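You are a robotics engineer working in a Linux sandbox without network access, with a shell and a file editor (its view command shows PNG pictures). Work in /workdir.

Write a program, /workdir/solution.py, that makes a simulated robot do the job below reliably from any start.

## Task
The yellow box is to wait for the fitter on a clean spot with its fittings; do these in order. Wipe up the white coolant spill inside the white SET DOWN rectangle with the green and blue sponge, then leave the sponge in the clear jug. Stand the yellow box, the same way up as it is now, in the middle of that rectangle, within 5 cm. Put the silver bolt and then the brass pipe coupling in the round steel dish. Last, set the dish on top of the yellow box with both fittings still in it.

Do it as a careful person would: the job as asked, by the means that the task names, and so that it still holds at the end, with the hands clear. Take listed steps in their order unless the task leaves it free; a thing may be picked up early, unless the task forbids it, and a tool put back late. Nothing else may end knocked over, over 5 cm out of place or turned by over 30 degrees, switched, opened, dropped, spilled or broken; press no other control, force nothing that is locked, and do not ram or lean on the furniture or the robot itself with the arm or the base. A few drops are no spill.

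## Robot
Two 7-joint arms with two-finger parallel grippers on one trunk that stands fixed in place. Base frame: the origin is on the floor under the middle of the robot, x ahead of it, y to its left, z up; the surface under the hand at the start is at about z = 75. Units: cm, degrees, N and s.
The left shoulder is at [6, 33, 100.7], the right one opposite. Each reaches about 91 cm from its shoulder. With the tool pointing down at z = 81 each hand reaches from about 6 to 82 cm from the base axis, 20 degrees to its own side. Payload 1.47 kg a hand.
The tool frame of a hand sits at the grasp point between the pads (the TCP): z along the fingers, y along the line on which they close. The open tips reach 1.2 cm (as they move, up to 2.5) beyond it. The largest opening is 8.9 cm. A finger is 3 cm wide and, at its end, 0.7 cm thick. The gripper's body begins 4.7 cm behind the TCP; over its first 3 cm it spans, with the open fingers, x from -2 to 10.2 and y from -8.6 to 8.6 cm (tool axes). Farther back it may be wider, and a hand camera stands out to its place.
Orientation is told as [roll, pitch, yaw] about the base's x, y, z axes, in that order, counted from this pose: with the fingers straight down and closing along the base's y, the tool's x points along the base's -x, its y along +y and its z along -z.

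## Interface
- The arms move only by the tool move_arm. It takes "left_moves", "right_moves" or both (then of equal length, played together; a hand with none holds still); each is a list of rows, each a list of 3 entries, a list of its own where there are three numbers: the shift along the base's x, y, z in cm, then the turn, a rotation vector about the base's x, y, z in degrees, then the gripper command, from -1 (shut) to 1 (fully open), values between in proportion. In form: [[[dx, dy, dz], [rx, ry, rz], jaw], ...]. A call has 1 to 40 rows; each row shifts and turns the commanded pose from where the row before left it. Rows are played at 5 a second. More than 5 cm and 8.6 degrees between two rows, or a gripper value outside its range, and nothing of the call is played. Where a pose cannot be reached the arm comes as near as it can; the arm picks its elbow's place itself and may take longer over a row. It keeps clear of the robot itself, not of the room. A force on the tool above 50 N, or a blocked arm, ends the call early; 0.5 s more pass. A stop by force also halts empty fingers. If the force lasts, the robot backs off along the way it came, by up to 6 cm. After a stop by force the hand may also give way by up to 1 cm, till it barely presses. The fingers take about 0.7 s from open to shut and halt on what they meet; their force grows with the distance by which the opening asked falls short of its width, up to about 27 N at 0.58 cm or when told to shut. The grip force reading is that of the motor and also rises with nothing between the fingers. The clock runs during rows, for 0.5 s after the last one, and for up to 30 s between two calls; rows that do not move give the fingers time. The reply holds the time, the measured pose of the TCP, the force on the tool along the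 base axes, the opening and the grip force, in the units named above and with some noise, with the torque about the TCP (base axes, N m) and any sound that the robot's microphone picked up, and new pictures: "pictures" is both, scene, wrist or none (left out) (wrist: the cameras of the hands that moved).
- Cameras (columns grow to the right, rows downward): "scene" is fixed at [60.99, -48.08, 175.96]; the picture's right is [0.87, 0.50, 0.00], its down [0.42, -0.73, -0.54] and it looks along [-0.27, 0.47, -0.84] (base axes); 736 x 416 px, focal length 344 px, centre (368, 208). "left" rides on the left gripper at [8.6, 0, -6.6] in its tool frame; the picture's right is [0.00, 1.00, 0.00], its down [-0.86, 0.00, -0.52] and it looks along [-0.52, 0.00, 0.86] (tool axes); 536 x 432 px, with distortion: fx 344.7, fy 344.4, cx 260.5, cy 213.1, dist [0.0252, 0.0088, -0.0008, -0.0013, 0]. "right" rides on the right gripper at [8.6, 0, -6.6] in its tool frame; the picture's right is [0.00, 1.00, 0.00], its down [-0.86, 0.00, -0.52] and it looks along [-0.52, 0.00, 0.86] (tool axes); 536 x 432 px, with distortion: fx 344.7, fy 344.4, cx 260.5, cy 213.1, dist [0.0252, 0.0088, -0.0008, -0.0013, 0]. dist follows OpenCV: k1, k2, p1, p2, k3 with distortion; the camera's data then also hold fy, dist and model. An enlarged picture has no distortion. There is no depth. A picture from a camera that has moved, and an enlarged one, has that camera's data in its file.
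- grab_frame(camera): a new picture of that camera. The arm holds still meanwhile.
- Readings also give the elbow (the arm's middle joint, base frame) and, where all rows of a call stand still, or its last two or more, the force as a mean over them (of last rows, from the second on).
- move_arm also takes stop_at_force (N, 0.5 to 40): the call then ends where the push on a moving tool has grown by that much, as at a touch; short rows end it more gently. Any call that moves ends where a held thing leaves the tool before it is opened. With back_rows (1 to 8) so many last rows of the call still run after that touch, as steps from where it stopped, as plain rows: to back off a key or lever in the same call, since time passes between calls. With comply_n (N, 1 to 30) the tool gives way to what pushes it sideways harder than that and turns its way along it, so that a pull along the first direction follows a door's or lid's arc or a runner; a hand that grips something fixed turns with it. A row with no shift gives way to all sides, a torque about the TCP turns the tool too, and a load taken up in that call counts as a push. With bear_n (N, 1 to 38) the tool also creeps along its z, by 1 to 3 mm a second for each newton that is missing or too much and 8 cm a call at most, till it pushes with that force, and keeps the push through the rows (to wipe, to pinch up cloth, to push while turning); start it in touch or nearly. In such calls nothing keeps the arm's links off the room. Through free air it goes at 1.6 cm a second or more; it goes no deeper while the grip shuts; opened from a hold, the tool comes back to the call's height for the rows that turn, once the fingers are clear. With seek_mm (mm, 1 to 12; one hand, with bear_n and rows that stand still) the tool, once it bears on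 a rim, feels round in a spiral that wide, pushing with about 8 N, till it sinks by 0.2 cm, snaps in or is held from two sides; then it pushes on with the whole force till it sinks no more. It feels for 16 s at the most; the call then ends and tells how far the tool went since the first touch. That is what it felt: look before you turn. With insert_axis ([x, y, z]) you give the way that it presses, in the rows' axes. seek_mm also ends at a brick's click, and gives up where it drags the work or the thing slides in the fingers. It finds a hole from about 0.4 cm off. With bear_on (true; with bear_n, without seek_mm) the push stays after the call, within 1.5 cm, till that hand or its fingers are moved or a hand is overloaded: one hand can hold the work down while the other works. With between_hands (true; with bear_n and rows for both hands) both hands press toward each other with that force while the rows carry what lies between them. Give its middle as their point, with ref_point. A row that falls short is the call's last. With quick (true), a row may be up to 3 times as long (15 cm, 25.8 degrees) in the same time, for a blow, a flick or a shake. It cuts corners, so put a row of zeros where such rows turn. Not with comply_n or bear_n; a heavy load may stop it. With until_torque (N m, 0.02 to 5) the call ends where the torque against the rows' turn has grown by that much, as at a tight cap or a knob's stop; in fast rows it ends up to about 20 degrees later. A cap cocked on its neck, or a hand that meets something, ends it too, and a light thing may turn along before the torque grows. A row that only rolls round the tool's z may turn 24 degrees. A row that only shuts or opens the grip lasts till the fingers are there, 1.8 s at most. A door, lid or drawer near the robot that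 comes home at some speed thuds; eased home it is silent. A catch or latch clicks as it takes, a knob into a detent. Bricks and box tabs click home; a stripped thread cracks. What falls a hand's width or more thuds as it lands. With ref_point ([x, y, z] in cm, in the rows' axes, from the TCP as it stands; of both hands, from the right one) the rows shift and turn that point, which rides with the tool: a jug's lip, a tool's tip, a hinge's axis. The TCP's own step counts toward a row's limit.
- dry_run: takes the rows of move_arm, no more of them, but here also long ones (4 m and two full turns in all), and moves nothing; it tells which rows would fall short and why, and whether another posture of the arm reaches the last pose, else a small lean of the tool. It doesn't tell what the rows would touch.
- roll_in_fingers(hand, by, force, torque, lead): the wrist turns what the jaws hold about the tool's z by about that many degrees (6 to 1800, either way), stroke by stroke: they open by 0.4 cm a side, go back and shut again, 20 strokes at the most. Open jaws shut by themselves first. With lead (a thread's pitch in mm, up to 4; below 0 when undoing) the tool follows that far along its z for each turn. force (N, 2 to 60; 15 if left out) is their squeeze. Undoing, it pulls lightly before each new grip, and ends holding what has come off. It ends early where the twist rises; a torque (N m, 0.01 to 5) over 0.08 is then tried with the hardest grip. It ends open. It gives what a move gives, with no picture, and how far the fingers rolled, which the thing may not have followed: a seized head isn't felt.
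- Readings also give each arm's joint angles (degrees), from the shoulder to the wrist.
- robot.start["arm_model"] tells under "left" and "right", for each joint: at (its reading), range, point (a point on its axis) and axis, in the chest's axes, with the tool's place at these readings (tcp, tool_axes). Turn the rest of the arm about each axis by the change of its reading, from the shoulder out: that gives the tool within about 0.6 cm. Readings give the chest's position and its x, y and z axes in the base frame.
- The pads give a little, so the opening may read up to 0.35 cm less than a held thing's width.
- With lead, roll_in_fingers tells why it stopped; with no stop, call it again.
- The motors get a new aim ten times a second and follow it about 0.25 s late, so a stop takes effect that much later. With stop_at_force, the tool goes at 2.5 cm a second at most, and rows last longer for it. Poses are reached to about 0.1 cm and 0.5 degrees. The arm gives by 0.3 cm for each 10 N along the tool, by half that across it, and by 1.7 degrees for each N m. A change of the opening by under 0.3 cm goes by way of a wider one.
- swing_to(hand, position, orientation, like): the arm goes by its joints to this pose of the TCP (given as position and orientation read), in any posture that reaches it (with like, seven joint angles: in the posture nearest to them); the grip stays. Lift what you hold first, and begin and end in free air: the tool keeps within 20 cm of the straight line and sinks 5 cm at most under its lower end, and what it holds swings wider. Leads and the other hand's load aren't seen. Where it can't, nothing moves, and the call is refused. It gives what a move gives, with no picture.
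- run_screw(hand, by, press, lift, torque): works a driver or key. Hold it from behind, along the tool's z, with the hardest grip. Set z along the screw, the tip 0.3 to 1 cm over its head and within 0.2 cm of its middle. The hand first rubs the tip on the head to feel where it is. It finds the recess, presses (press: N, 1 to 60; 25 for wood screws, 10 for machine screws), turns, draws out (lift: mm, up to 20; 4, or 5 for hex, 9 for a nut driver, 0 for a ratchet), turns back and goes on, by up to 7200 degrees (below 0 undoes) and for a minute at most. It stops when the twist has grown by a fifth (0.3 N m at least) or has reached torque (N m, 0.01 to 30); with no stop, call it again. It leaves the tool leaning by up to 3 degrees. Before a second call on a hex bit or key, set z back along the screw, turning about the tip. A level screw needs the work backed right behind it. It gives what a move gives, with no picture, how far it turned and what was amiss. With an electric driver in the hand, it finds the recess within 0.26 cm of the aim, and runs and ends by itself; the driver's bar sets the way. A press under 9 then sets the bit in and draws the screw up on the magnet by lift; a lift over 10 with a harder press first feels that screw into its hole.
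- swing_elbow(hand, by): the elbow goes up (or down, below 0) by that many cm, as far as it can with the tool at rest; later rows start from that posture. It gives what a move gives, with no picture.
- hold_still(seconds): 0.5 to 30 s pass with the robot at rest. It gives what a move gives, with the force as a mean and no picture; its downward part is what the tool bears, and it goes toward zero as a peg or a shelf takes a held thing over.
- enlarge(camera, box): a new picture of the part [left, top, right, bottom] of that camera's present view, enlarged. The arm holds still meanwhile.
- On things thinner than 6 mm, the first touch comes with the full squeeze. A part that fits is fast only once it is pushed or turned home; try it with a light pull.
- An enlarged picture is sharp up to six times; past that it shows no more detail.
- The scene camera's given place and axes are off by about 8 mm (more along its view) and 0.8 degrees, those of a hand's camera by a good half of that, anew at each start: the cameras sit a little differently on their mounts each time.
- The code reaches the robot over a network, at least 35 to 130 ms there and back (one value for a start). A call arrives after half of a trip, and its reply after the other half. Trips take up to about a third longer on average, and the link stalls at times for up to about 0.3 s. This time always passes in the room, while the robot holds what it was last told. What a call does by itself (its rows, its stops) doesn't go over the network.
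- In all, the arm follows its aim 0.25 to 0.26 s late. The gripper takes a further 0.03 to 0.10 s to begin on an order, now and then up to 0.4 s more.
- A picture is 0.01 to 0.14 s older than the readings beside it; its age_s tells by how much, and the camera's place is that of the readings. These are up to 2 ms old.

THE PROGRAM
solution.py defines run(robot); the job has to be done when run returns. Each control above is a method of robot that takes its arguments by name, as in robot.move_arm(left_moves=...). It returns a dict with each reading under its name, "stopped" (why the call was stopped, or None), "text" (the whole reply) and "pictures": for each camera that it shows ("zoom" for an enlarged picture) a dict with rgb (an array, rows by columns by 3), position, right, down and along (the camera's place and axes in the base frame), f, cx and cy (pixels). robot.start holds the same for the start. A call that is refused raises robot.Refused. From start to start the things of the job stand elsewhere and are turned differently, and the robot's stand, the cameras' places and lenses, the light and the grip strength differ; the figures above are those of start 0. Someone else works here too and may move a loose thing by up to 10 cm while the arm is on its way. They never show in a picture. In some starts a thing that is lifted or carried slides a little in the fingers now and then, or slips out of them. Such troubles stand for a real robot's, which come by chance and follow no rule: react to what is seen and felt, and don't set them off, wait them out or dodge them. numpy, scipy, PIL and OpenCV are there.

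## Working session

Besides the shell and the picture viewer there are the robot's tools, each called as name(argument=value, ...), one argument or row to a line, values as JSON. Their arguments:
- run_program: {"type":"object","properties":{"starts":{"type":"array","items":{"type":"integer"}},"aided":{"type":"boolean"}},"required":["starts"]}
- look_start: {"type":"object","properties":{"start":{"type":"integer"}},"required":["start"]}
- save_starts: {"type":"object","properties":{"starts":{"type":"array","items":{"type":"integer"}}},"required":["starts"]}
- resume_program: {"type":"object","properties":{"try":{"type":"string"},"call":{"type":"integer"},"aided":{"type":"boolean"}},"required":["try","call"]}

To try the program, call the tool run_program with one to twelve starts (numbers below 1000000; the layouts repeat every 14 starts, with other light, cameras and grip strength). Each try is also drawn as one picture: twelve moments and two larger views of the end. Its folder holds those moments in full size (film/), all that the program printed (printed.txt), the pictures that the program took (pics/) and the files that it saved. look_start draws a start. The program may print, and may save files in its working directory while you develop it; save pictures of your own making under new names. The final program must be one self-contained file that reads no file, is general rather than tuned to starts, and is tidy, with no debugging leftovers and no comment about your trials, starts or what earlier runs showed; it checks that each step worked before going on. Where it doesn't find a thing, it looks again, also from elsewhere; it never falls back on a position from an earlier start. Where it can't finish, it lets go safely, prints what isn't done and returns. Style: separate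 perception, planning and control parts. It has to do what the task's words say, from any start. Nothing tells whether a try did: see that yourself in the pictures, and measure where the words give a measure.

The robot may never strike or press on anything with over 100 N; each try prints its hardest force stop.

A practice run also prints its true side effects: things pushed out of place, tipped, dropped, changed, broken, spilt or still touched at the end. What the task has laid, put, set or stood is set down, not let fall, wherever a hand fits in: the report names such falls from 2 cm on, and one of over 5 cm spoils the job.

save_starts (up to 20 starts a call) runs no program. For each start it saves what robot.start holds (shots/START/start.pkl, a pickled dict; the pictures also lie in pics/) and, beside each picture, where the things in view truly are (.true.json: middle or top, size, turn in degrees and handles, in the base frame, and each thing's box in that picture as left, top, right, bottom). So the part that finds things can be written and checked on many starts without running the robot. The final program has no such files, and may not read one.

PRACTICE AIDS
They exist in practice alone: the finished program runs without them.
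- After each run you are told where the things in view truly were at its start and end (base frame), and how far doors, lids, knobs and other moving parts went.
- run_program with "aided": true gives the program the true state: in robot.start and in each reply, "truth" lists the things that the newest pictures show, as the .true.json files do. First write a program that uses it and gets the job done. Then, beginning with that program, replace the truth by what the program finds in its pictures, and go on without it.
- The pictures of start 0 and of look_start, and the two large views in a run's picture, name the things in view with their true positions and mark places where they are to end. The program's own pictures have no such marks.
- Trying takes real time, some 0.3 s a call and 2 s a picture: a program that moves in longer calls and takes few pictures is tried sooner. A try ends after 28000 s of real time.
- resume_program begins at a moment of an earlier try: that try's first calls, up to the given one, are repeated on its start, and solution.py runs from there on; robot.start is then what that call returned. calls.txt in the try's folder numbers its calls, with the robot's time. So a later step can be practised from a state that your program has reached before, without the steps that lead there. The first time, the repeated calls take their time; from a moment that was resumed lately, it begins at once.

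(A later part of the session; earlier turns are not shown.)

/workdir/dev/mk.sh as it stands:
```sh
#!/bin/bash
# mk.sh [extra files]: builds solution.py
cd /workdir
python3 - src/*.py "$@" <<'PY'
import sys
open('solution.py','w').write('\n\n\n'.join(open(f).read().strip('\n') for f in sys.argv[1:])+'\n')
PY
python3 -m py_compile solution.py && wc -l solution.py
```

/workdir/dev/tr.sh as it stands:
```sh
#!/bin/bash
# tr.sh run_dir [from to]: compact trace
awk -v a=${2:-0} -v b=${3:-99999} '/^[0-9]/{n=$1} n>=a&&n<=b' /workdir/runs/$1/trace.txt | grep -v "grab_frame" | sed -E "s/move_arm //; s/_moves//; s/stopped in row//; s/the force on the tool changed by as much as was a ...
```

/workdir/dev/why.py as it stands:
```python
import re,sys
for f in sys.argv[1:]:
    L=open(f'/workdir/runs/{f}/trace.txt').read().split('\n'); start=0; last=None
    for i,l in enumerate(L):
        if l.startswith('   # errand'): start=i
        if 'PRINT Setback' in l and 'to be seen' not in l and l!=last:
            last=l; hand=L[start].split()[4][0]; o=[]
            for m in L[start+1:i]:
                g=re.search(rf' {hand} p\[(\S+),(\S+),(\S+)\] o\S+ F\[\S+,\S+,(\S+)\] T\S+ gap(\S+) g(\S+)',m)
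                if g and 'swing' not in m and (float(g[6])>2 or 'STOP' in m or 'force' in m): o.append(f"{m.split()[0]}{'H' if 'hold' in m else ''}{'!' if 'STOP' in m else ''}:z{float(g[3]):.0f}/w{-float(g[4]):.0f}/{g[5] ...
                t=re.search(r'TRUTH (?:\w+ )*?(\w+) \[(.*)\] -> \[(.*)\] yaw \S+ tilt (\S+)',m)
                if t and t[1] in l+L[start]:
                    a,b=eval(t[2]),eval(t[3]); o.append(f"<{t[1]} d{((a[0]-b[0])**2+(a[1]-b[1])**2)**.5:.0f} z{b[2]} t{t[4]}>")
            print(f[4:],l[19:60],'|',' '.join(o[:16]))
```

View /workdir/v/spill200.png

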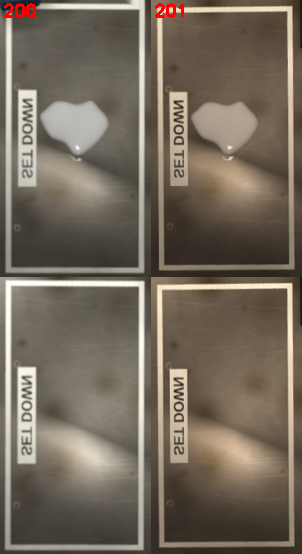

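run_program(
  starts=[212,213,214,215,216,217,218,219,220,221,222,223],
)

```text
start 212: the program ran to its end; ended at 443 s after 192 calls; force stops 0; side effects: none; picture: runs/018_start212/film.png
truly, at the start (base frame, cm): sponge middle [52.2, 27.3, 76.6]; measuring jug middle [37.2, 16.8, 82.2], turned 88.0 degrees; yellow box middle [62.0, -25.7, 85.8], turned 0.0 degrees; fixture table set-down area top [66.0, 22.0, 75.0], turned 180.0 degrees; bolt middle [38.6, -7.7, 75.9], turned 178.0 degrees; steel parts dish middle [40.4, -29.3, 77.1], turned 54.0 degrees; brass coupling middle [48.5, -7.9, 76.4], turned 98.0 degrees
truly, at the end (base frame, cm): sponge middle [37.1, 15.4, 80.1]; measuring jug middle [37.2, 16.9, 82.2], turned 88.0 degrees; yellow box middle [65.9, 22.0, 85.8], turned -7.0 degrees; bolt middle [69.7, 21.7, 98.9], turned 80.0 degrees; steel parts dish middle [66.4, 21.3, 98.7], turned -46.0 degrees; brass coupling middle [65.0, 22.7, 99.4], turned 43.0 degrees
truly, parts that move: outer green start button slides from 0 (shut) to 4 (open) mm: -0 at the start, -0 to -0 on the way, -0 at the end; blue reset button slides from 0 (shut) to 4 (open) mm: -0 at the start, -0 to -0 on the way, -0 at the end; red emergency stop slides from 0 (shut) to 8 (open) mm: 0 at the start, 0 to 0 on the way, 0 at the end; power switch turns from 0 (shut) to 90 (open) degrees: 90 at the start, 90 to 90 on the way, 90 at the end
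The job is done.

start 213: the program ran to its end; ended at 451 s after 191 calls; force stops 0; side effects: none; picture: runs/018_start213/film.png
truly, at the start (base frame, cm): sponge middle [50.3, 3.7, 76.6]; measuring jug middle [41.8, 24.0, 82.2], turned 132.0 degrees; yellow box middle [62.0, -32.8, 85.8], turned 0.0 degrees; fixture table set-down area top [66.0, 12.0, 75.0], turned 180.0 degrees; bolt middle [45.9, -13.3, 75.9], turned 125.0 degrees; steel parts dish middle [38.3, -28.3, 77.1], turned -116.0 degrees; brass coupling middle [35.6, 4.9, 76.4], turned 143.0 degrees
truly, at the end (base frame, cm): sponge middle [42.5, 22.7, 80.1]; measuring jug middle [41.7, 23.9, 82.2], turned 132.0 degrees; yellow box middle [65.9, 12.1, 85.8], turned 0.0 degrees; bolt middle [65.1, 8.7, 98.9], turned 161.0 degrees; steel parts dish middle [66.2, 11.7, 98.7], turned -79.0 degrees; brass coupling middle [67.1, 13.2, 99.4], turned 150.0 degrees
truly, parts that move: outer green start button slides from 0 (shut) to 4 (open) mm: -0 at the start, -0 to -0 on the way, -0 at the end; blue reset button slides from 0 (shut) to 4 (open) mm: -0 at the start, -0 to -0 on the way, -0 at the end; red emergency stop slides from 0 (shut) to 8 (open) mm: 0 at the start, 0 to 0 on the way, 0 at the end
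The job is done.

start 214: the program ran to its end; ended at 561 s after 243 calls; force stops 0; side effects: none; picture: runs/018_start214/film.png
truly, at the start (base frame, cm): sponge middle [56.8, -7.7, 76.6]; measuring jug middle [41.8, 33.4, 82.2], turned -111.0 degrees; yellow box middle [62.0, -31.6, 85.8], turned 0.0 degrees; fixture table set-down area top [66.0, 17.0, 75.0], turned 180.0 degrees; bolt middle [34.9, -3.2, 75.9], turned -116.0 degrees; steel parts dish middle [42.0, -44.1, 77.1], turned 105.0 degrees; brass coupling middle [34.0, 6.9, 76.4], turned 5.0 degrees
truly, at the end (base frame, cm): sponge middle [42.6, 34.7, 80.1]; measuring jug middle [41.9, 33.4, 82.2], turned -111.0 degrees; yellow box middle [66.1, 17.0, 85.8], turned 0.0 degrees; bolt middle [70.7, 15.5, 98.9], turned 35.0 degrees; steel parts dish middle [66.9, 16.4, 98.7], turned -74.0 degrees; brass coupling middle [70.3, 19.2, 99.4], turned 131.0 degrees
truly, parts that move: outer green start button slides from 0 (shut) to 4 (open) mm: -0 at the start, -0 to -0 on the way, -0 at the end; blue reset button slides from 0 (shut) to 4 (open) mm: -0 at the start, -0 to -0 on the way, -0 at the end; red emergency stop slides from 0 (shut) to 8 (open) mm: 0 at the start, 0 to 0 on the way, 0 at the end; power switch turns from 0 (shut) to 90 (open) degrees: 90 at the start, 90 to 90 on the way, 90 at the end
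Setback: the right arm stopped: stopped in row 11 (right hand): the held thing left the tool; the commanded pose is now the measured one.
The job is done.

start 215: the program ran to its end; ended at 480 s after 213 calls; force stops 0; side effects: none; picture: runs/018_start215/film.png
truly, at the start (base frame, cm): sponge middle [56.4, -9.0, 76.6]; measuring jug middle [31.2, 19.0, 82.2], turned -103.0 degrees; yellow box middle [57.0, -27.2, 85.8], turned 0.0 degrees; fixture table set-down area top [61.0, 22.0, 75.0], turned 180.0 degrees; bolt middle [28.5, -7.7, 75.9], turned 27.0 degrees; steel parts dish middle [31.7, -23.8, 77.1], turned 90.0 degrees; brass coupling middle [46.9, -6.1, 76.4], turned 84.0 degrees
truly, at the end (base frame, cm): sponge middle [31.4, 20.6, 80.1]; measuring jug middle [31.1, 19.0, 82.2], turned -103.0 degrees; yellow box middle [61.0, 22.2, 85.8], turned -9.0 degrees; bolt middle [63.7, 23.7, 98.9], turned -45.0 degrees; steel parts dish middle [61.6, 21.5, 98.7], turned 32.0 degrees; brass coupling middle [59.5, 21.8, 99.4], turned 77.0 degrees
truly, parts that move: outer green start button slides from 0 (shut) to 4 (open) mm: -0 at the start, -0 to -0 on the way, -0 at the end; blue reset button slides from 0 (shut) to 4 (open) mm: -0 at the start, -0 to -0 on the way, -0 at the end; red emergency stop slides from 0 (shut) to 8 (open) mm: 0 at the start, 0 to 0 on the way, 0 at the end; power switch turns from 0 (shut) to 90 (open) degrees: 90 at the start, 90 to 90 on the way, 90 at the end
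The job is done.

start 216: the program ran to its end; ended at 673 s after 292 calls; force stops 0; side effects: none; picture: runs/018_start216/film.png
truly, at the start (base frame, cm): sponge middle [52.0, -6.1, 76.6]; measuring jug middle [43.0, 36.9, 82.2], turned 159.0 degrees; yellow box middle [57.0, -36.0, 85.8], turned 0.0 degrees; fixture table set-down area top [61.0, 12.0, 75.0], turned -180.0 degrees; bolt middle [42.9, -12.5, 75.9], turned -98.0 degrees; steel parts dish middle [33.1, -38.2, 77.1], turned -78.0 degrees; brass coupling middle [54.2, -15.3, 76.4], turned 16.0 degrees
truly, at the end (base frame, cm): sponge middle [44.4, 36.2, 80.1]; measuring jug middle [43.0, 36.8, 82.2], turned 159.0 degrees; yellow box middle [63.2, 9.8, 85.8], turned -3.0 degrees; fixture table set-down area top [61.0, 12.0, 75.0], turned -180.0 degrees; bolt middle [61.2, 10.8, 98.9], turned -104.0 degrees; steel parts dish middle [63.4, 9.4, 98.7], turned -75.0 degrees; brass coupling middle [65.7, 11.7, 99.4], turned -85.0 degrees
truly, parts that move: outer green start button slides from 0 (shut) to 4 (open) mm: -0 at the start, -0 to -0 on the way, -0 at the end; blue reset button slides from 0 (shut) to 4 (open) mm: -0 at the start, -0 to -0 on the way, -0 at the end; red emergency stop slides from 0 (shut) to 8 (open) mm: 0 at the start, 0 to 0 on the way, 0 at the end; power switch turns from 0 (shut) to 90 (open) degrees: 90 at the start, 90 to 90 on the way, 90 at the end; inner green start button slides from 0 (shut) to 4 (open) mm: -0 at the start, -0 to -0 on the way, -0 at the end
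Setback: the coupling isn't in the hand.
Setback: the left arm stopped: stopped in row 5 (left hand): the held thing left the tool; the commanded pose is now the measured one.
Setback: the coupling isn't in the hand.
The job is done.

start 217: the program ran to its end; ended at 549 s after 235 calls; force stops 0; side effects: none; picture: runs/018_start217/film.png
truly, at the start (base frame, cm): sponge middle [59.3, -2.5, 76.6]; measuring jug middle [30.0, 14.3, 82.2], turned -15.0 degrees; yellow box middle [52.0, -35.4, 85.8], turned 0.0 degrees; fixture table set-down area top [56.0, 12.0, 75.0], turned 180.0 degrees; bolt middle [48.1, -9.8, 75.9], turned 41.0 degrees; steel parts dish middle [32.3, -34.9, 77.1], turned -147.0 degrees; brass coupling middle [30.5, -20.1, 76.4], turned -3.0 degrees
truly, at the end (base frame, cm): sponge middle [29.3, 15.0, 80.1]; measuring jug middle [30.0, 14.5, 82.2], turned -15.0 degrees; yellow box middle [56.0, 14.1, 85.8], turned 7.0 degrees; bolt middle [56.5, 10.5, 98.9], turned -179.0 degrees; steel parts dish middle [56.4, 13.7, 98.7], turned -9.0 degrees; brass coupling middle [57.8, 15.0, 99.4], turned 134.0 degrees
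truly, parts that move: outer green start button slides from 0 (shut) to 4 (open) mm: -0 at the start, -0 to -0 on the way, -0 at the end; blue reset button slides from 0 (shut) to 4 (open) mm: -0 at the start, -0 to -0 on the way, -0 at the end; red emergency stop slides from 0 (shut) to 8 (open) mm: 0 at the start, 0 to 0 on the way, 0 at the end; power switch turns from 0 (shut) to 90 (open) degrees: 90 at the start, 90 to 90 on the way, 90 at the end
Setback: the left arm stopped: it fell short.
The job is done.

start 218: the program ran to its end; ended at 513 s after 218 calls; force stops 0; side effects: none; picture: runs/018_start218/film.png
truly, at the start (base frame, cm): sponge middle [58.5, 27.3, 76.6]; measuring jug middle [39.2, 38.5, 82.2], turned 135.0 degrees; yellow box middle [62.0, -28.7, 85.8], turned 0.0 degrees; fixture table set-down area top [66.0, 17.0, 75.0], turned 180.0 degrees; bolt middle [58.3, -10.1, 75.9], turned 57.0 degrees; steel parts dish middle [43.5, -33.2, 77.1], turned 88.0 degrees; brass coupling middle [36.8, -11.5, 76.4], turned 117.0 degrees
truly, at the end (base frame, cm): sponge middle [40.2, 37.2, 80.1]; measuring jug middle [39.2, 38.3, 82.2], turned 135.0 degrees; yellow box middle [66.1, 17.2, 85.8], turned 0.0 degrees; bolt middle [64.2, 18.1, 98.9], turned 58.0 degrees; steel parts dish middle [66.8, 16.5, 98.7], turned 88.0 degrees; brass coupling middle [68.6, 15.6, 99.4], turned 73.0 degrees
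truly, parts that move: outer green start button slides from 0 (shut) to 4 (open) mm: -0 at the start, -0 to -0 on the way, -0 at the end; blue reset button slides from 0 (shut) to 4 (open) mm: -0 at the start, -0 to -0 on the way, -0 at the end; red emergency stop slides from 0 (shut) to 8 (open) mm: 0 at the start, 0 to 0 on the way, 0 at the end
The job is done.

start 219: the program ran to its end; ended at 486 s after 218 calls; force stops 0; side effects: none; picture: runs/018_start219/film.png
truly, at the start (base frame, cm): sponge middle [63.0, -0.6, 76.6]; measuring jug middle [38.3, 31.9, 82.2], turned 155.0 degrees; yellow box middle [62.0, -32.2, 85.8], turned 0.0 degrees; fixture table set-down area top [66.0, 17.0, 75.0], turned 180.0 degrees; bolt middle [49.4, -24.3, 75.9], turned 12.0 degrees; steel parts dish middle [37.3, -40.0, 77.1], turned -1.0 degrees; brass coupling middle [52.2, -0.7, 76.4], turned 113.0 degrees
truly, at the end (base frame, cm): sponge middle [39.6, 31.4, 80.1]; measuring jug middle [38.3, 31.9, 82.2], turned 155.0 degrees; yellow box middle [67.4, 14.6, 85.8], turned -3.0 degrees; bolt middle [70.6, 12.0, 98.9], turned -169.0 degrees; steel parts dish middle [67.7, 14.0, 98.7], turned -179.0 degrees; brass coupling middle [70.7, 16.7, 99.4], turned -28.0 degrees
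truly, parts that move: outer green start button slides from 0 (shut) to 4 (open) mm: -0 at the start, -0 to -0 on the way, -0 at the end; blue reset button slides from 0 (shut) to 4 (open) mm: -0 at the start, -0 to -0 on the way, -0 at the end; red emergency stop slides from 0 (shut) to 8 (open) mm: 0 at the start, 0 to 0 on the way, 0 at the end
Setback: the coupling isn't in the hand.
The job is done.

start 220: the program ran to its end; ended at 724 s after 315 calls; force stops 0; side effects: none; picture: runs/018_start220/film.png
truly, at the start (base frame, cm): sponge middle [57.9, -4.5, 76.6]; measuring jug middle [29.8, 25.0, 82.2], turned 57.0 degrees; yellow box middle [52.0, -23.2, 85.8], turned 0.0 degrees; fixture table set-down area top [56.0, 22.0, 75.0], turned 180.0 degrees; bolt middle [48.2, 1.6, 75.9], turned 147.0 degrees; steel parts dish middle [29.4, -9.7, 77.1], turned -141.0 degrees; brass coupling middle [35.9, 8.9, 76.4], turned -39.0 degrees
truly, at the end (base frame, cm): sponge middle [29.3, 23.9, 80.1]; measuring jug middle [29.8, 25.0, 82.2], turned 57.0 degrees; yellow box middle [57.8, 22.1, 85.8], turned 8.0 degrees; bolt middle [59.6, 18.6, 98.9], turned -160.0 degrees; steel parts dish middle [58.5, 21.6, 98.7], turned -82.0 degrees; brass coupling middle [58.0, 23.6, 99.4], turned 23.0 degrees
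truly, parts that move: outer green start button slides from 0 (shut) to 4 (open) mm: -0 at the start, -0 to -0 on the way, -0 at the end; blue reset button slides from 0 (shut) to 4 (open) mm: -0 at the start, -0 to -0 on the way, -0 at the end; red emergency stop slides from 0 (shut) to 8 (open) mm: 0 at the start, 0 to 0 on the way, 0 at the end
Setback: the coupling isn't in the hand.
Setback: the coupling isn't in the hand.
Setback: the dish isn't in the hand.
The job is done.

start 221: the program ran to its end; ended at 443 s after 191 calls; force stops 0; side effects: none; picture: runs/018_start221/film.png
truly, at the start (base frame, cm): sponge middle [61.3, 1.9, 76.6]; measuring jug middle [32.4, 25.4, 82.2], turned 28.0 degrees; yellow box middle [62.7, -20.5, 85.8], turned 0.0 degrees; fixture table set-down area top [61.0, 17.0, 75.0], turned 180.0 degrees; bolt middle [39.5, -9.4, 75.9], turned 60.0 degrees; steel parts dish middle [37.7, -38.4, 77.1], turned -144.0 degrees; brass coupling middle [44.3, 7.5, 76.4], turned -34.0 degrees
truly, at the end (base frame, cm): sponge middle [31.2, 24.2, 80.1]; measuring jug middle [32.5, 25.3, 82.2], turned 27.0 degrees; yellow box middle [60.8, 17.0, 85.8], turned 0.0 degrees; bolt middle [58.5, 18.1, 98.9], turned 60.0 degrees; steel parts dish middle [61.3, 16.1, 98.7], turned -144.0 degrees; brass coupling middle [63.3, 16.1, 99.4], turned -94.0 degrees
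truly, parts that move: outer green start button slides from 0 (shut) to 4 (open) mm: -0 at the start, -0 to -0 on the way, -0 at the end; blue reset button slides from 0 (shut) to 4 (open) mm: -0 at the start, -0 to -0 on the way, -0 at the end; red emergency stop slides from 0 (shut) to 8 (open) mm: 0 at the start, 0 to 0 on the way, 0 at the end
The job is done.

start 222: the program ran to its end; ended at 488 s after 213 calls; force stops 0; side effects: none; picture: runs/018_start222/film.png
truly, at the start (base frame, cm): sponge middle [53.5, -13.1, 76.6]; measuring jug middle [37.4, 33.6, 82.2], turned -4.0 degrees; yellow box middle [62.0, -32.1, 85.8], turned 0.0 degrees; fixture table set-down area top [66.0, 17.0, 75.0], turned -180.0 degrees; bolt middle [45.5, -23.9, 75.9], turned -32.0 degrees; steel parts dish middle [35.9, -39.1, 77.1], turned 7.0 degrees; brass coupling middle [40.3, -9.6, 76.4], turned 111.0 degrees
truly, at the end (base frame, cm): sponge middle [36.1, 33.7, 80.1]; measuring jug middle [37.4, 33.6, 82.2], turned -4.0 degrees; yellow box middle [66.2, 16.9, 85.8], turned 1.0 degrees; bolt middle [64.5, 19.2, 98.9], turned -149.0 degrees; steel parts dish middle [66.7, 16.2, 98.7], turned -112.0 degrees; brass coupling middle [67.9, 15.4, 99.4], turned 55.0 degrees
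truly, parts that move: outer green start button slides from 0 (shut) to 4 (open) mm: -0 at the start, -0 to -0 on the way, -0 at the end; blue reset button slides from 0 (shut) to 4 (open) mm: -0 at the start, -0 to -0 on the way, -0 at the end; red emergency stop slides from 0 (shut) to 8 (open) mm: 0 at the start, 0 to 0 on the way, 0 at the end; power switch turns from 0 (shut) to 90 (open) degrees: 90 at the start, 90 to 90 on the way, 90 at the end
The job is done.

start 223: the program ran to its end; ended at 509 s after 215 calls; force stops 0; side effects: none; picture: runs/018_start223/film.png
truly, at the start (base frame, cm): sponge middle [57.4, -11.2, 76.6]; measuring jug middle [33.1, 38.4, 82.2], turned -157.0 degrees; yellow box middle [57.0, -30.6, 85.8], turned 0.0 degrees; fixture table set-down area top [61.0, 17.0, 75.0], turned 180.0 degrees; bolt middle [31.3, -13.4, 75.9], turned 61.0 degrees; steel parts dish middle [33.2, -40.9, 77.1], turned -174.0 degrees; brass coupling middle [28.1, 17.3, 76.4], turned 85.0 degrees
truly, at the end (base frame, cm): sponge middle [34.1, 38.9, 80.1]; measuring jug middle [33.0, 38.5, 82.2], turned -156.0 degrees; yellow box middle [61.1, 17.2, 85.8], turned 4.0 degrees; bolt middle [58.6, 18.4, 98.9], turned 62.0 degrees; steel parts dish middle [61.5, 16.5, 98.7], turned -174.0 degrees; brass coupling middle [63.2, 16.0, 99.4], turned 69.0 degrees
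truly, parts that move: outer green start button slides from 0 (shut) to 4 (open) mm: -0 at the start, -0 to -0 on the way, -0 at the end; blue reset button slides from 0 (shut) to 4 (open) mm: -0 at the start, -0 to -0 on the way, -0 at the end; red emergency stop slides from 0 (shut) to 8 (open) mm: 0 at the start, 0 to 0 on the way, 0 at the end; power switch turns from 0 (shut) to 90 (open) degrees: 90 at the start, 90 to 90 on the way, 90 at the end
Setback: the bolt isn't in the hand.
The job is done.
```

```bash
cd /workdir && python3 dev/spillsheet.py 018; sed -n 1,110p runs/018_start217/calls.txt | awk '{printf "%s:%s:%s ", $1,$2,substr($4,1,4)}'
```

```text
1:2.5:swin 2:4.9:swin 3:6.8:swin 4:6.9:grab 5:10.6:swin 6:10.7:grab 7:13.2:swin 8:15.6:swin 9:15.7:grab 10:20.3:swin 11:20.4:grab 12:23.3:swin 13:28.6:swin 14:28.7:grab 15:30.5:swin 16:30.7:grab 17:33.0:swin 18:41.0:move 19:41.0:grab 20:43.3:move 21:44.1:move 22:49.9:move 23:51.7:move 24:52.9:move 25:54.2:hold 26:55.5:move 27:56.9:hold 28:59.7:move 29:61.1:move 30:63.3:move 31:65.3:move 32:67.3:swin 33:69.3:swin 34:69.4:grab 35:73.1:swin 36:73.1:grab 37:75.7:swin 38:78.2:swin 39:78.2:grab 40:82.8:swin 41:82.9:grab 42:85.8:swin 43:89.4:grab 44:95.9:swin 45:103.8:move 46:103.9:grab 47:105.1:move 48:105.9:move 49:111.7:move 50:113.5:move 51:114.7:move 52:116.0:hold 53:118.3:move 54:120.7:move 55:129.3:move 56:134.5:move 57:135.4:move 58:136.9:hold 59:138.4:move 60:139.8:hold 61:142.4:move 62:144.2:move 63:146.4:move 64:147.6:move 65:150.0:swin 66:151.9:swin 67:151.9:grab 68:155.6:swin 69:155.7:grab 70:158.2:swin 71:160.7:swin 72:160.8:grab 73:165.4:swin 74:165.5:grab 75:168.4:swin 76:172.2:grab 77:175.6:swin 78:184.2:move 79:184.3:grab 80:185.6:move 81:186.3:move 82:191.8:move 83:193.8:move 84:194.9:move 85:196.3:hold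 86:200.5:move 87:201.9:hold 88:201.9:grab 89:202.8:move 90:210.4:move 91:212.2:move 92:214.2:move 93:215.6:move 94:218.8:swin 95:220.7:swin 96:220.8:grab 97:224.4:swin 98:224.5:grab 99:227.1:swin 100:229.6:swin 101:229.7:grab 102:234.2:swin 103:234.3:grab 104:237.3:swin 105:241.6:grab 106:245.3:swin 107:250.6:move 108:251.4:move 109:252.2:move 110:255.5:swin 
```

View /workdir/v/spill.png

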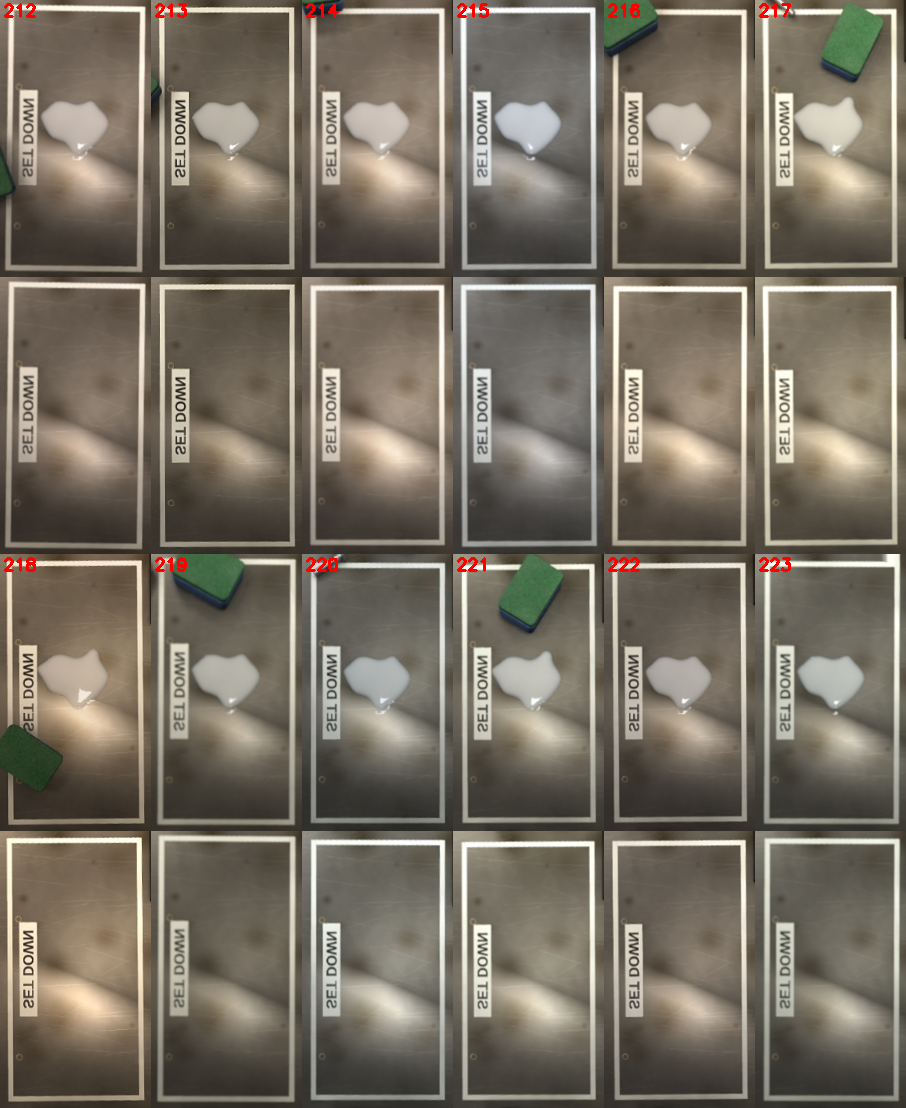

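View /workdir/runs/018_start217/film.png

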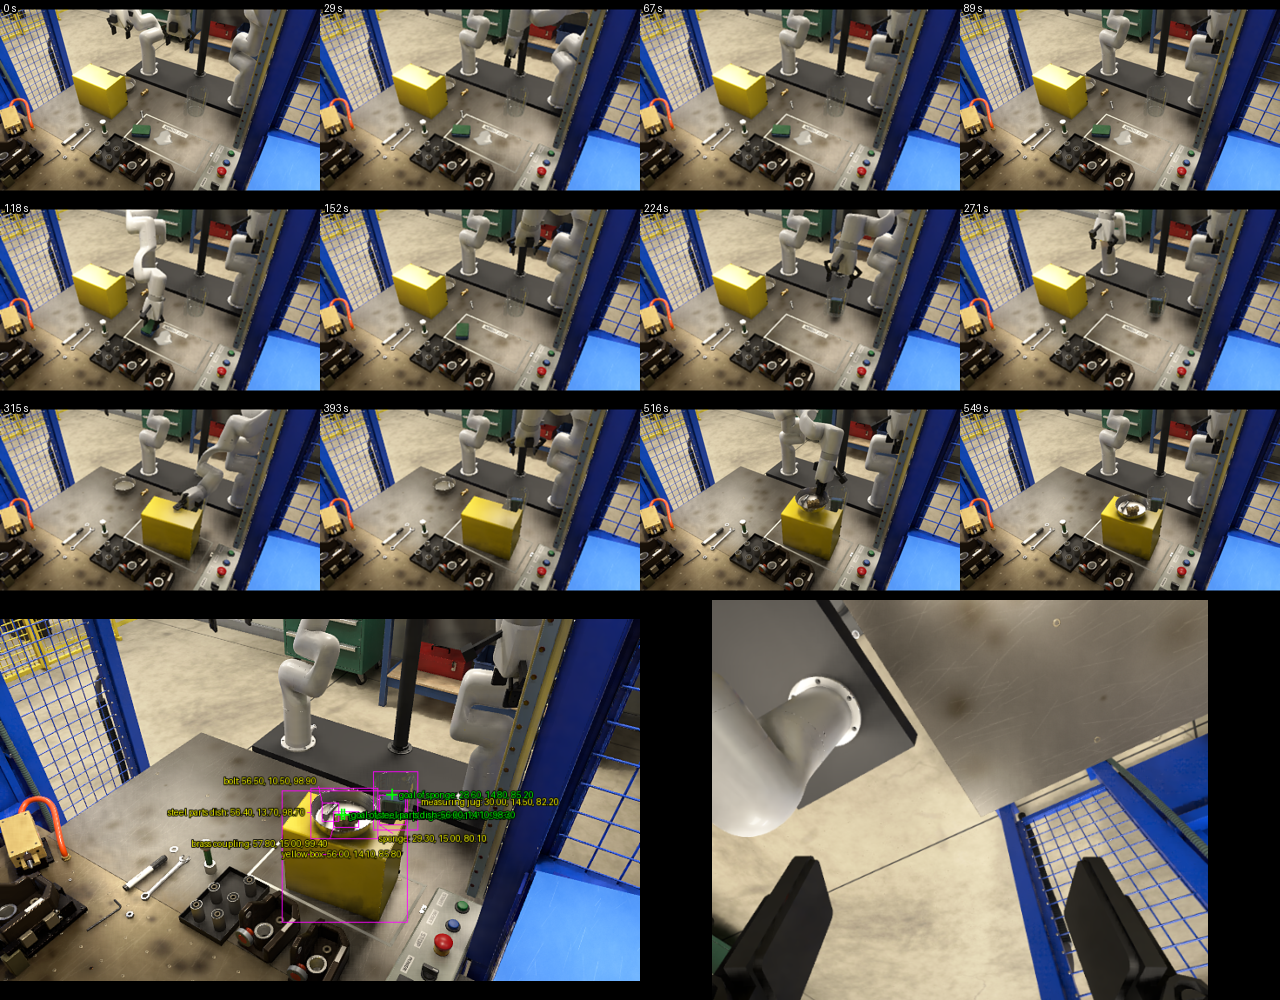

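```bash
cd /workdir && dev/mk.sh dev/spy.py dev/hook.py
```

```text
1951 solution.py
```

run_program(
  starts=[217,214,220,200,210,206],
  aided=true,
)

```text
start 217: the program ran to its end; ended at 568 s after 244 calls; force stops 0; side effects: none; picture: runs/019_start217/film.png
truly, at the start (base frame, cm): sponge middle [59.3, -2.5, 76.6]; measuring jug middle [30.0, 14.3, 82.2], turned -15.0 degrees; yellow box middle [52.0, -35.4, 85.8], turned 0.0 degrees; fixture table set-down area top [56.0, 12.0, 75.0], turned 180.0 degrees; bolt middle [48.1, -9.8, 75.9], turned 41.0 degrees; steel parts dish middle [32.3, -34.9, 77.1], turned -147.0 degrees; brass coupling middle [30.5, -20.1, 76.4], turned -3.0 degrees
truly, at the end (base frame, cm): sponge middle [29.1, 14.9, 80.1]; measuring jug middle [30.0, 14.5, 82.2], turned -15.0 degrees; yellow box middle [56.1, 14.1, 85.8], turned 7.0 degrees; bolt middle [55.1, 16.2, 98.6], turned 30.0 degrees; steel parts dish middle [56.7, 13.6, 98.7], turned -145.0 degrees; brass coupling middle [57.4, 12.0, 99.3], turned 20.0 degrees
truly, parts that move: outer green start button slides from 0 (shut) to 4 (open) mm: -0 at the start, -0 to -0 on the way, -0 at the end; blue reset button slides from 0 (shut) to 4 (open) mm: -0 at the start, -0 to -0 on the way, -0 at the end; red emergency stop slides from 0 (shut) to 8 (open) mm: 0 at the start, 0 to 0 on the way, 0 at the end; power switch turns from 0 (shut) to 90 (open) degrees: 90 at the start, 90 to 90 on the way, 90 at the end
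[32] Setback: the bolt isn't in the hand.
[176] Setback: the coupling isn't in the hand.
[244] The job is done.

start 214: the program ran to its end; ended at 453 s after 191 calls; force stops 0; side effects: none; picture: runs/019_start214/film.png
truly, at the start (base frame, cm): sponge middle [56.8, -7.7, 76.6]; measuring jug middle [41.8, 33.4, 82.2], turned -111.0 degrees; yellow box middle [62.0, -31.6, 85.8], turned 0.0 degrees; fixture table set-down area top [66.0, 17.0, 75.0], turned 180.0 degrees; bolt middle [34.9, -3.2, 75.9], turned -116.0 degrees; steel parts dish middle [42.0, -44.1, 77.1], turned 105.0 degrees; brass coupling middle [34.0, 6.9, 76.4], turned 5.0 degrees
truly, at the end (base frame, cm): sponge middle [42.4, 34.7, 80.1]; measuring jug middle [41.9, 33.4, 82.2], turned -111.0 degrees; yellow box middle [66.3, 17.1, 85.8], turned 0.0 degrees; bolt middle [66.6, 13.3, 98.9], turned -21.0 degrees; steel parts dish middle [67.1, 16.6, 98.7], turned -162.0 degrees; brass coupling middle [67.9, 18.2, 99.4], turned -6.0 degrees
truly, parts that move: outer green start button slides from 0 (shut) to 4 (open) mm: -0 at the start, -0 to -0 on the way, -0 at the end; blue reset button slides from 0 (shut) to 4 (open) mm: -0 at the start, -0 to -0 on the way, -0 at the end; red emergency stop slides from 0 (shut) to 8 (open) mm: 0 at the start, 0 to 0 on the way, 0 at the end; power switch turns from 0 (shut) to 90 (open) degrees: 90 at the start, 90 to 90 on the way, 90 at the end
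[191] The job is done.

start 220: the program ran to its end; ended at 556 s after 240 calls; force stops 0; side effects: none; picture: runs/019_start220/film.png
truly, at the start (base frame, cm): sponge middle [57.9, -4.5, 76.6]; measuring jug middle [29.8, 25.0, 82.2], turned 57.0 degrees; yellow box middle [52.0, -23.2, 85.8], turned 0.0 degrees; fixture table set-down area top [56.0, 22.0, 75.0], turned 180.0 degrees; bolt middle [48.2, 1.6, 75.9], turned 147.0 degrees; steel parts dish middle [29.4, -9.7, 77.1], turned -141.0 degrees; brass coupling middle [35.9, 8.9, 76.4], turned -39.0 degrees
truly, at the end (base frame, cm): sponge middle [29.3, 24.0, 80.1]; measuring jug middle [29.8, 25.0, 82.2], turned 57.0 degrees; yellow box middle [56.7, 19.9, 85.8], turned 6.0 degrees; bolt middle [54.3, 20.2, 98.9], turned 80.0 degrees; steel parts dish middle [57.4, 19.4, 98.7], turned 158.0 degrees; brass coupling middle [59.2, 19.2, 99.4], turned -99.0 degrees
truly, parts that move: outer green start button slides from 0 (shut) to 4 (open) mm: -0 at the start, -0 to -0 on the way, -0 at the end; blue reset button slides from 0 (shut) to 4 (open) mm: -0 at the start, -0 to -0 on the way, -0 at the end; red emergency stop slides from 0 (shut) to 8 (open) mm: 0 at the start, 0 to 0 on the way, 0 at the end
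[240] The job is done.

start 200: the program ran to its end; ended at 595 s after 245 calls; force stops 0; side effects: none; picture: runs/019_start200/film.png
truly, at the start (base frame, cm): sponge middle [56.8, -7.7, 76.6]; measuring jug middle [41.8, 33.4, 82.2], turned -111.0 degrees; yellow box middle [62.0, -31.6, 85.8], turned 0.0 degrees; fixture table set-down area top [66.0, 17.0, 75.0], turned 180.0 degrees; bolt middle [34.9, -3.2, 75.9], turned -116.0 degrees; steel parts dish middle [42.0, -44.1, 77.1], turned 105.0 degrees; brass coupling middle [34.0, 6.9, 76.4], turned 5.0 degrees
truly, at the end (base frame, cm): sponge middle [42.4, 34.9, 80.1]; measuring jug middle [41.7, 33.5, 82.2], turned -111.0 degrees; yellow box middle [66.2, 17.1, 85.8], turned 1.0 degrees; bolt middle [64.8, 14.3, 98.9], turned -55.0 degrees; steel parts dish middle [66.8, 16.5, 98.7], turned 168.0 degrees; brass coupling middle [67.8, 18.2, 99.3], turned -28.0 degrees
truly, parts that move: outer green start button slides from 0 (shut) to 4 (open) mm: -0 at the start, -0 to -0 on the way, -0 at the end; blue reset button slides from 0 (shut) to 4 (open) mm: -0 at the start, -0 to -0 on the way, -0 at the end; red emergency stop slides from 0 (shut) to 8 (open) mm: 0 at the start, 0 to 0 on the way, 0 at the end; power switch turns from 0 (shut) to 90 (open) degrees: 90 at the start, 90 to 90 on the way, 90 at the end
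[96] Setback: the box isn't in the hand.
[177] Setback: the right arm stopped: stopped in row 14 (right hand): the held thing left the tool; the commanded pose is now the measured one.
[245] The job is done.

start 210: the program ran to its end; ended at 560 s after 234 calls; force stops 0; side effects: none; picture: runs/019_start210/film.png
truly, at the start (base frame, cm): sponge middle [48.2, 9.2, 76.6]; measuring jug middle [44.0, 39.7, 82.2], turned 76.0 degrees; yellow box middle [57.0, -31.4, 85.8], turned 0.0 degrees; fixture table set-down area top [61.0, 12.0, 75.0], turned 180.0 degrees; bolt middle [35.6, 12.3, 75.9], turned -127.0 degrees; steel parts dish middle [32.4, -25.1, 77.1], turned 119.0 degrees; brass coupling middle [51.2, -6.2, 76.4], turned -65.0 degrees
truly, at the end (base frame, cm): sponge middle [43.5, 38.1, 80.1]; measuring jug middle [44.0, 39.7, 82.2], turned 76.0 degrees; yellow box middle [60.9, 12.0, 85.8], turned 1.0 degrees; bolt middle [58.7, 13.1, 98.9], turned -129.0 degrees; steel parts dish middle [61.6, 11.5, 98.7], turned 116.0 degrees; brass coupling middle [63.0, 10.6, 99.4], turned -113.0 degrees
truly, parts that move: outer green start button slides from 0 (shut) to 4 (open) mm: -0 at the start, -0 to -0 on the way, -0 at the end; blue reset button slides from 0 (shut) to 4 (open) mm: -0 at the start, -0 to -0 on the way, -0 at the end; red emergency stop slides from 0 (shut) to 8 (open) mm: 0 at the start, 0 to 0 on the way, 0 at the end; power switch turns from 0 (shut) to 90 (open) degrees: 90 at the start, 90 to 90 on the way, 90 at the end; inner green start button slides from 0 (shut) to 4 (open) mm: -0 at the start, -0 to -0 on the way, -0 at the end
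[21] Setback: the coupling isn't where it was.
[234] The job is done.

start 206: the program ran to its end; ended at 600 s after 264 calls; force stops 0; side effects: none; picture: runs/019_start206/film.png
truly, at the start (base frame, cm): sponge middle [57.9, -4.5, 76.6]; measuring jug middle [29.8, 25.0, 82.2], turned 57.0 degrees; yellow box middle [52.0, -23.2, 85.8], turned 0.0 degrees; fixture table set-down area top [56.0, 22.0, 75.0], turned 180.0 degrees; bolt middle [48.2, 1.6, 75.9], turned 147.0 degrees; steel parts dish middle [29.4, -9.7, 77.1], turned -141.0 degrees; brass coupling middle [35.9, 8.9, 76.4], turned -39.0 degrees
truly, at the end (base frame, cm): sponge middle [29.1, 23.7, 80.1]; measuring jug middle [29.9, 24.9, 82.2], turned 57.0 degrees; yellow box middle [56.0, 20.0, 85.8], turned 8.0 degrees; bolt middle [56.4, 16.2, 98.9], turned -180.0 degrees; steel parts dish middle [56.7, 19.6, 98.7], turned -102.0 degrees; brass coupling middle [56.7, 21.2, 99.4], turned 0.0 degrees
truly, parts that move: outer green start button slides from 0 (shut) to 4 (open) mm: -0 at the start, -0 to -0 on the way, -0 at the end; blue reset button slides from 0 (shut) to 4 (open) mm: -0 at the start, -0 to -0 on the way, -0 at the end; red emergency stop slides from 0 (shut) to 8 (open) mm: 0 at the start, 0 to 0 on the way, 0 at the end; power switch turns from 0 (shut) to 90 (open) degrees: 90 at the start, 90 to 90 on the way, 90 at the end
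[167] Setback: the bolt isn't in the hand.
[264] The job is done.
```

```bash
cd /workdir && dev/mk.sh && python3 dev/why.py 019_start217 019_start214 019_start220 019_start200 019_start210 019_start206 | cut -c1-420
```

```text
1880 solution.py
start217  the bolt isn't in the hand. | 18:z88/w1/8.9 22:z78/w0/3.54 23:z78/w-0/0.95 24:z81/w0/0.95 <bolt d0 z78.8 t1> 25H:z81/w0/0.95 26:z81/w-0/0.0 <bolt d8 z75.6 t120> 27H:z81/w-1/0.0 28H:z81/w0/0.0 29!:z81/w-1/0.0 30:z106/w0/0.0
start217  the coupling isn't in the hand. | 164:z88/w-0/8.9 168:z78/w-0/5.25 169:z78/w-1/3.06 <coupling d1 z76.4 t61> 171H:z81/w0/0.01 172H:z81/w0/0.01 173!:z81/w-0/0.01 174:z106/w1/0.01
start200  the box isn't in the hand. | 80:z97/w0/8.9 83:z96/w0/2.96 85:z96/w-1/0.21 86:z98/w10/0.21 <box d0 z86.8 t2> 87H:z98/w10/0.21 88:z98/w5/0.21 <box d49 z87.0 t2> 89H:z98/w5/0.21 90H:z98/w5/0.21 91:z98/w4/0.21 <box d49 z86.9 t2> 92!:z96/w-0/0.21 <box d1 z85.8 t0>
start200  the right arm stopped: stopped in row 14 | 165:z88/w-1/8.88 169:z78/w-0/5.27 170:z78/w-0/3.06 171:z81/w1/3.06 <coupling d0 z79.3 t0> 172H:z81/w1/3.06 173!:z84/w-1/0.02 <coupling d41 z76.3 t120> 174H:z84/w-0/0.02 175:z106/w1/0.02
start210  the coupling isn't where it was. | 18:z88/w0/8.91
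start206  the bolt isn't in the hand. | 156:z88/w1/8.82 160:z78/w0/3.62 <bolt d9 z75.9 t0> 161:z78/w1/0.02 162:z81/w-0/0.02 163H:z81/w0/0.02 164H:z81/w-0/0.02 165:z106/w-1/0.02
```

```bash
cd /workdir && W=260 dev/tr.sh 019_start200 77 97 | sed -E 's/ l p\[[^r]*r p/ r p/'; W=260 dev/tr.sh 019_start200 104 122 | sed -E 's/ l p\[[^r]*r p/ r p/'
```

```text
77 t186.5 swing_to  r p[29.99,-37.0,124.61] o[-0.1,0.1,-120.0] F[-0.6,-0.6,0.0] gap8.9 g0.0 q[-10,-32,0,98,0,114,-70]
   # scene box 0.97@[61.9,-31.8] sponge 0.92@[42.5,34.8] dish 0.61@[42.0,-44.2] /0.20@[48.9,-28.1] jug 0.32@[42.2,34.8] coupling 0.54@[34.4,6.8] /-0.00@[34.0,-52.2] bolt 0.69@[35.3,-3.0] /0.35@[38.5,-47.4]
   # undone ['box', 'bolt', 'coupling', 'dish'] spill 0
   # errand box lay right [ 59.4 -30.9  96.5] [  20.    1.  -10.  150. -156.   63. -101.]
79 t194.7 swing_to  r p[50.54,-29.26,111.99] o[-89.9,0.1,79.3] F[0.5,0.4,0.0] gap8.9 g0.0 q[18,-39,-6,156,-137,37,-130]
80 t201.6 {'right': 4, F: 8.0} r p[50.5,-29.14,96.54] o[-89.9,-0.1,79.2] F[0.6,0.1,-0.5] gap8.9 g0.0 q[21,-14,-3,166,-148,66,-105]
82 t203.8 {'right': 5} r p[50.5,-29.15,96.57] o[-89.9,-0.1,79.2] F[-0.8,0.2,-0.8] gap2.96 g0.0 q[21,-14,-3,166,-148,66,-105]
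83 t209.3 {'right': 24, F: 5.0} r p[59.43,-30.9,96.49] o[-89.9,-0.1,79.2] F[0.1,0.0,-0.3] gap2.96 g0.1 q[17,1,-7,150,-156,62,-101]
85 t211.4 {'right': 4} r p[59.4,-30.89,96.49] o[-89.9,0.0,79.2] F[-0.1,-1.1,1.3] gap0.21 g25.4 q[17,1,-7,150,-156,62,-101]
86 t212.4 {'right': 2} r p[59.37,-30.94,97.58] o[-88.8,0.0,79.2] F[-0.3,0.2,-10.4] gap0.21 g24.8 q[17,-2,-7,149,-156,58,-103]
      TRUTH yellow box [62.0, -31.6, 85.8] -> [61.6, -31.6, 86.8] yaw 0.0 tilt 2
87 t213.8 hold_still {'seconds': 0.8} r p[59.39,-30.9,97.7] o[-88.9,0.0,79.2] F[-0.6,0.4,-10.2] T[0.1,0.44,-0.04] gap0.21 g24.5 q[17,-2,-7,149,-156,59,-103]
88 t218.6 {'right': 20} r p[63.53,17.71,97.73] o[-89.0,0.0,79.9] F[0.2,-0.1,-4.9] gap0.21 g24.9 q[49,51,12,74,-110,76,-145]
      TRUTH yellow box [61.7, -31.6, 86.9] -> [65.7, 16.9, 87.0] yaw -2.0 tilt 2
89 t220.1 hold_still {'seconds': 0.8} r p[63.58,17.66,97.76] o[-89.1,0.1,79.9] F[-0.6,-0.5,-4.6] T[0.11,0.45,0.02] gap0.21 g25.1 q[49,51,12,74,-110,76,-145]
90 t221.5 hold_still {'seconds': 0.8} r p[63.58,17.66,97.76] o[-89.1,0.1,79.9] F[0.1,-1.0,-5.1] T[0.09,0.44,-0.05] gap0.21 g24.9 q[49,51,12,74,-110,76,-145]
91 t226.1 {'right': 20} r p[59.34,-30.82,97.65] o[-89.1,0.2,79.1] F[1.0,0.7,-4.1] gap0.21 g25.1 q[20,-2,-10,149,-155,59,-103]
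      TRUTH yellow box [65.7, 16.8, 87.0] -> [61.5, -31.7, 86.9] yaw -3.0 tilt 2
92 t229.0 {'right': 12, F: 8.0} r p[59.58,-30.89,96.48] o[-90.5,0.0,78.9] F[-0.7,0.3,0.1] gap0.21 g25.1 q[20,2,-9,149,-156,64,-101] STOP  11: TOUCH
      TRUTH yellow box [61.5, -31.7, 86.9] -> [62.0, -31.8, 85.8] yaw -3.0 tilt 0
93 t230.8 {'right': 4} r p[59.45,-30.96,96.44] o[-90.0,-0.1,79.4] F[0.4,-0.3,0.4] gap3.02 g0.0 q[20,1,-9,150,-157,62,-101]
94 t233.8 {'right': 8} r p[50.71,-29.12,111.89] o[-90.0,-0.1,79.4] F[0.3,0.4,-0.2] gap3.02 g0.1 q[18,-38,-6,156,-138,38,-130]
95 t236.7 {'right': 5} r p[50.73,-29.14,112.02] o[-90.0,-0.1,79.4] F[0.1,0.5,-0.1] gap8.91 g0.1 q[18,-38,-6,156,-138,37,-130]
96 t240.2 swing_to  r p[29.94,-37.05,124.71] o[0.1,-0.2,-119.9] F[-0.7,-0.4,-0.1] gap8.84 g0.0 q[-10,-32,0,98,0,114,-70]
   # PRINT Setback: the box isn't in the hand.
97 t242.4 swing_to  l p[46.06,22.76,119.01] o[0.0,17.9,35.0] F[-0.5,-1.0,-0.4] gap8.82 g0.1 q[4,4,2,74,13,115,-134]
104 t256.0 swing_to  r p[50.09,-9.12,112.98] o[0.1,19.9,-179.7] F[0.4,1.5,-0.4] gap8.91 g0.0 q[32,-9,1,106,-11,67,36]
106 t259.1 swing_to  r p[29.97,-37.04,124.69] o[0.0,0.1,-119.9] F[0.2,0.5,0.4] gap8.91 g0.0 q[-10,-33,0,98,0,114,-70]
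   # scene box 0.95@[61.9,-32.0] sponge 0.90@[42.5,34.8] dish 0.61@[41.9,-44.3] /0.19@[48.6,-27.9] jug 0.32@[42.2,34.8] coupling 0.53@[34.3,6.8] /-0.00@[33.9,-52.3] bolt 0.68@[35.2,-3.0] /0.34@[38.3,-47.3]
   # undone ['box', 'bolt', 'coupling', 'dish'] spill 0
   # errand box lay right [ 59.3 -30.1  96.5] [  28.    4.   -9.  146. -134.   68. -111.]
108 t266.5 swing_to  r p[50.96,-26.49,111.97] o[-90.2,0.1,66.7] F[0.6,-0.6,-0.1] gap8.91 g0.1 q[30,-30,-2,153,-113,60,-141]
109 t273.4 {'right': 4, F: 8.0} r p[51.07,-26.54,96.6] o[-90.2,0.0,66.7] F[0.0,-0.3,0.0] gap8.91 g0.0 q[30,-5,2,158,-121,75,-113]
111 t275.7 {'right': 5} r p[51.05,-26.55,96.58] o[-90.2,0.0,66.7] F[-0.1,0.6,-0.7] gap3.05 g0.1 q[30,-5,2,158,-121,75,-113]
112 t281.2 {'right': 24, F: 5.0} r p[59.23,-30.08,96.41] o[-90.2,0.0,66.6] F[-0.8,-0.2,0.8] gap3.05 g0.0 q[23,5,-4,146,-134,69,-111]
114 t283.5 {'right': 4} r p[59.23,-30.06,96.49] o[-90.3,0.0,66.7] F[-1.0,0.1,2.0] gap0.21 g25.3 q[23,5,-4,146,-134,69,-111]
115 t284.6 {'right': 2} r p[59.18,-30.18,97.53] o[-89.0,0.1,66.7] F[0.4,-0.6,-11.0] gap0.21 g24.6 q[23,2,-4,146,-133,66,-113]
      TRUTH yellow box [62.0, -31.8, 85.8] -> [61.6, -31.8, 86.8] yaw -3.0 tilt 2
116 t286.0 hold_still {'seconds': 0.8} r p[59.19,-30.1,97.76] o[-89.2,0.0,66.7] F[-0.7,-0.1,-10.3] T[0.17,0.54,-0.01] gap0.21 g24.2 q[23,2,-4,146,-133,66,-113]
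117 t291.5 {'right': 20} r p[63.42,18.68,97.85] o[-89.7,0.0,69.9] F[0.6,0.1,-10.5] gap0.21 g25.2 q[54,63,11,54,-103,85,-154]
      TRUTH yellow box [61.7, -31.7, 87.0] -> [66.1, 17.1, 87.1] yaw 1.0 tilt 1
118 t292.9 hold_still {'seconds': 0.8} r p[63.45,18.64,97.93] o[-89.7,0.0,69.9] F[-0.3,-0.3,-10.0] T[0.16,0.51,-0.02] gap0.21 g25.0 q[54,63,11,54,-103,85,-154]
119 t295.7 {'right': 12, F: 8.0} r p[63.37,18.74,96.48] o[-90.6,0.0,69.7] F[0.6,-0.3,-6.3] gap0.21 g24.8 q[55,65,10,53,-103,85,-153] STOP  10: TOUCH
      TRUTH yellow box [66.1, 17.1, 87.2] -> [66.2, 17.1, 85.8] yaw 0.0 tilt 0
120 t297.9 {'right': 3} r p[63.45,18.69,96.36] o[-90.1,0.0,70.2] F[-1.1,0.6,0.5] gap1.98 g0.1 q[55,64,10,54,-103,84,-152]
121 t300.4 {'right': 8} r p[48.92,14.98,111.86] o[-89.7,0.0,70.3] F[0.4,0.1,0.8] gap1.98 g0.0 q[59,30,15,88,-95,96,-154]
122 t302.4 {'right': 5} r p[48.95,15.02,111.79] o[-89.7,0.0,70.3] F[-0.3,0.2,0.5] gap8.85 g0.0 q[59,30,15,88,-95,96,-154]
```

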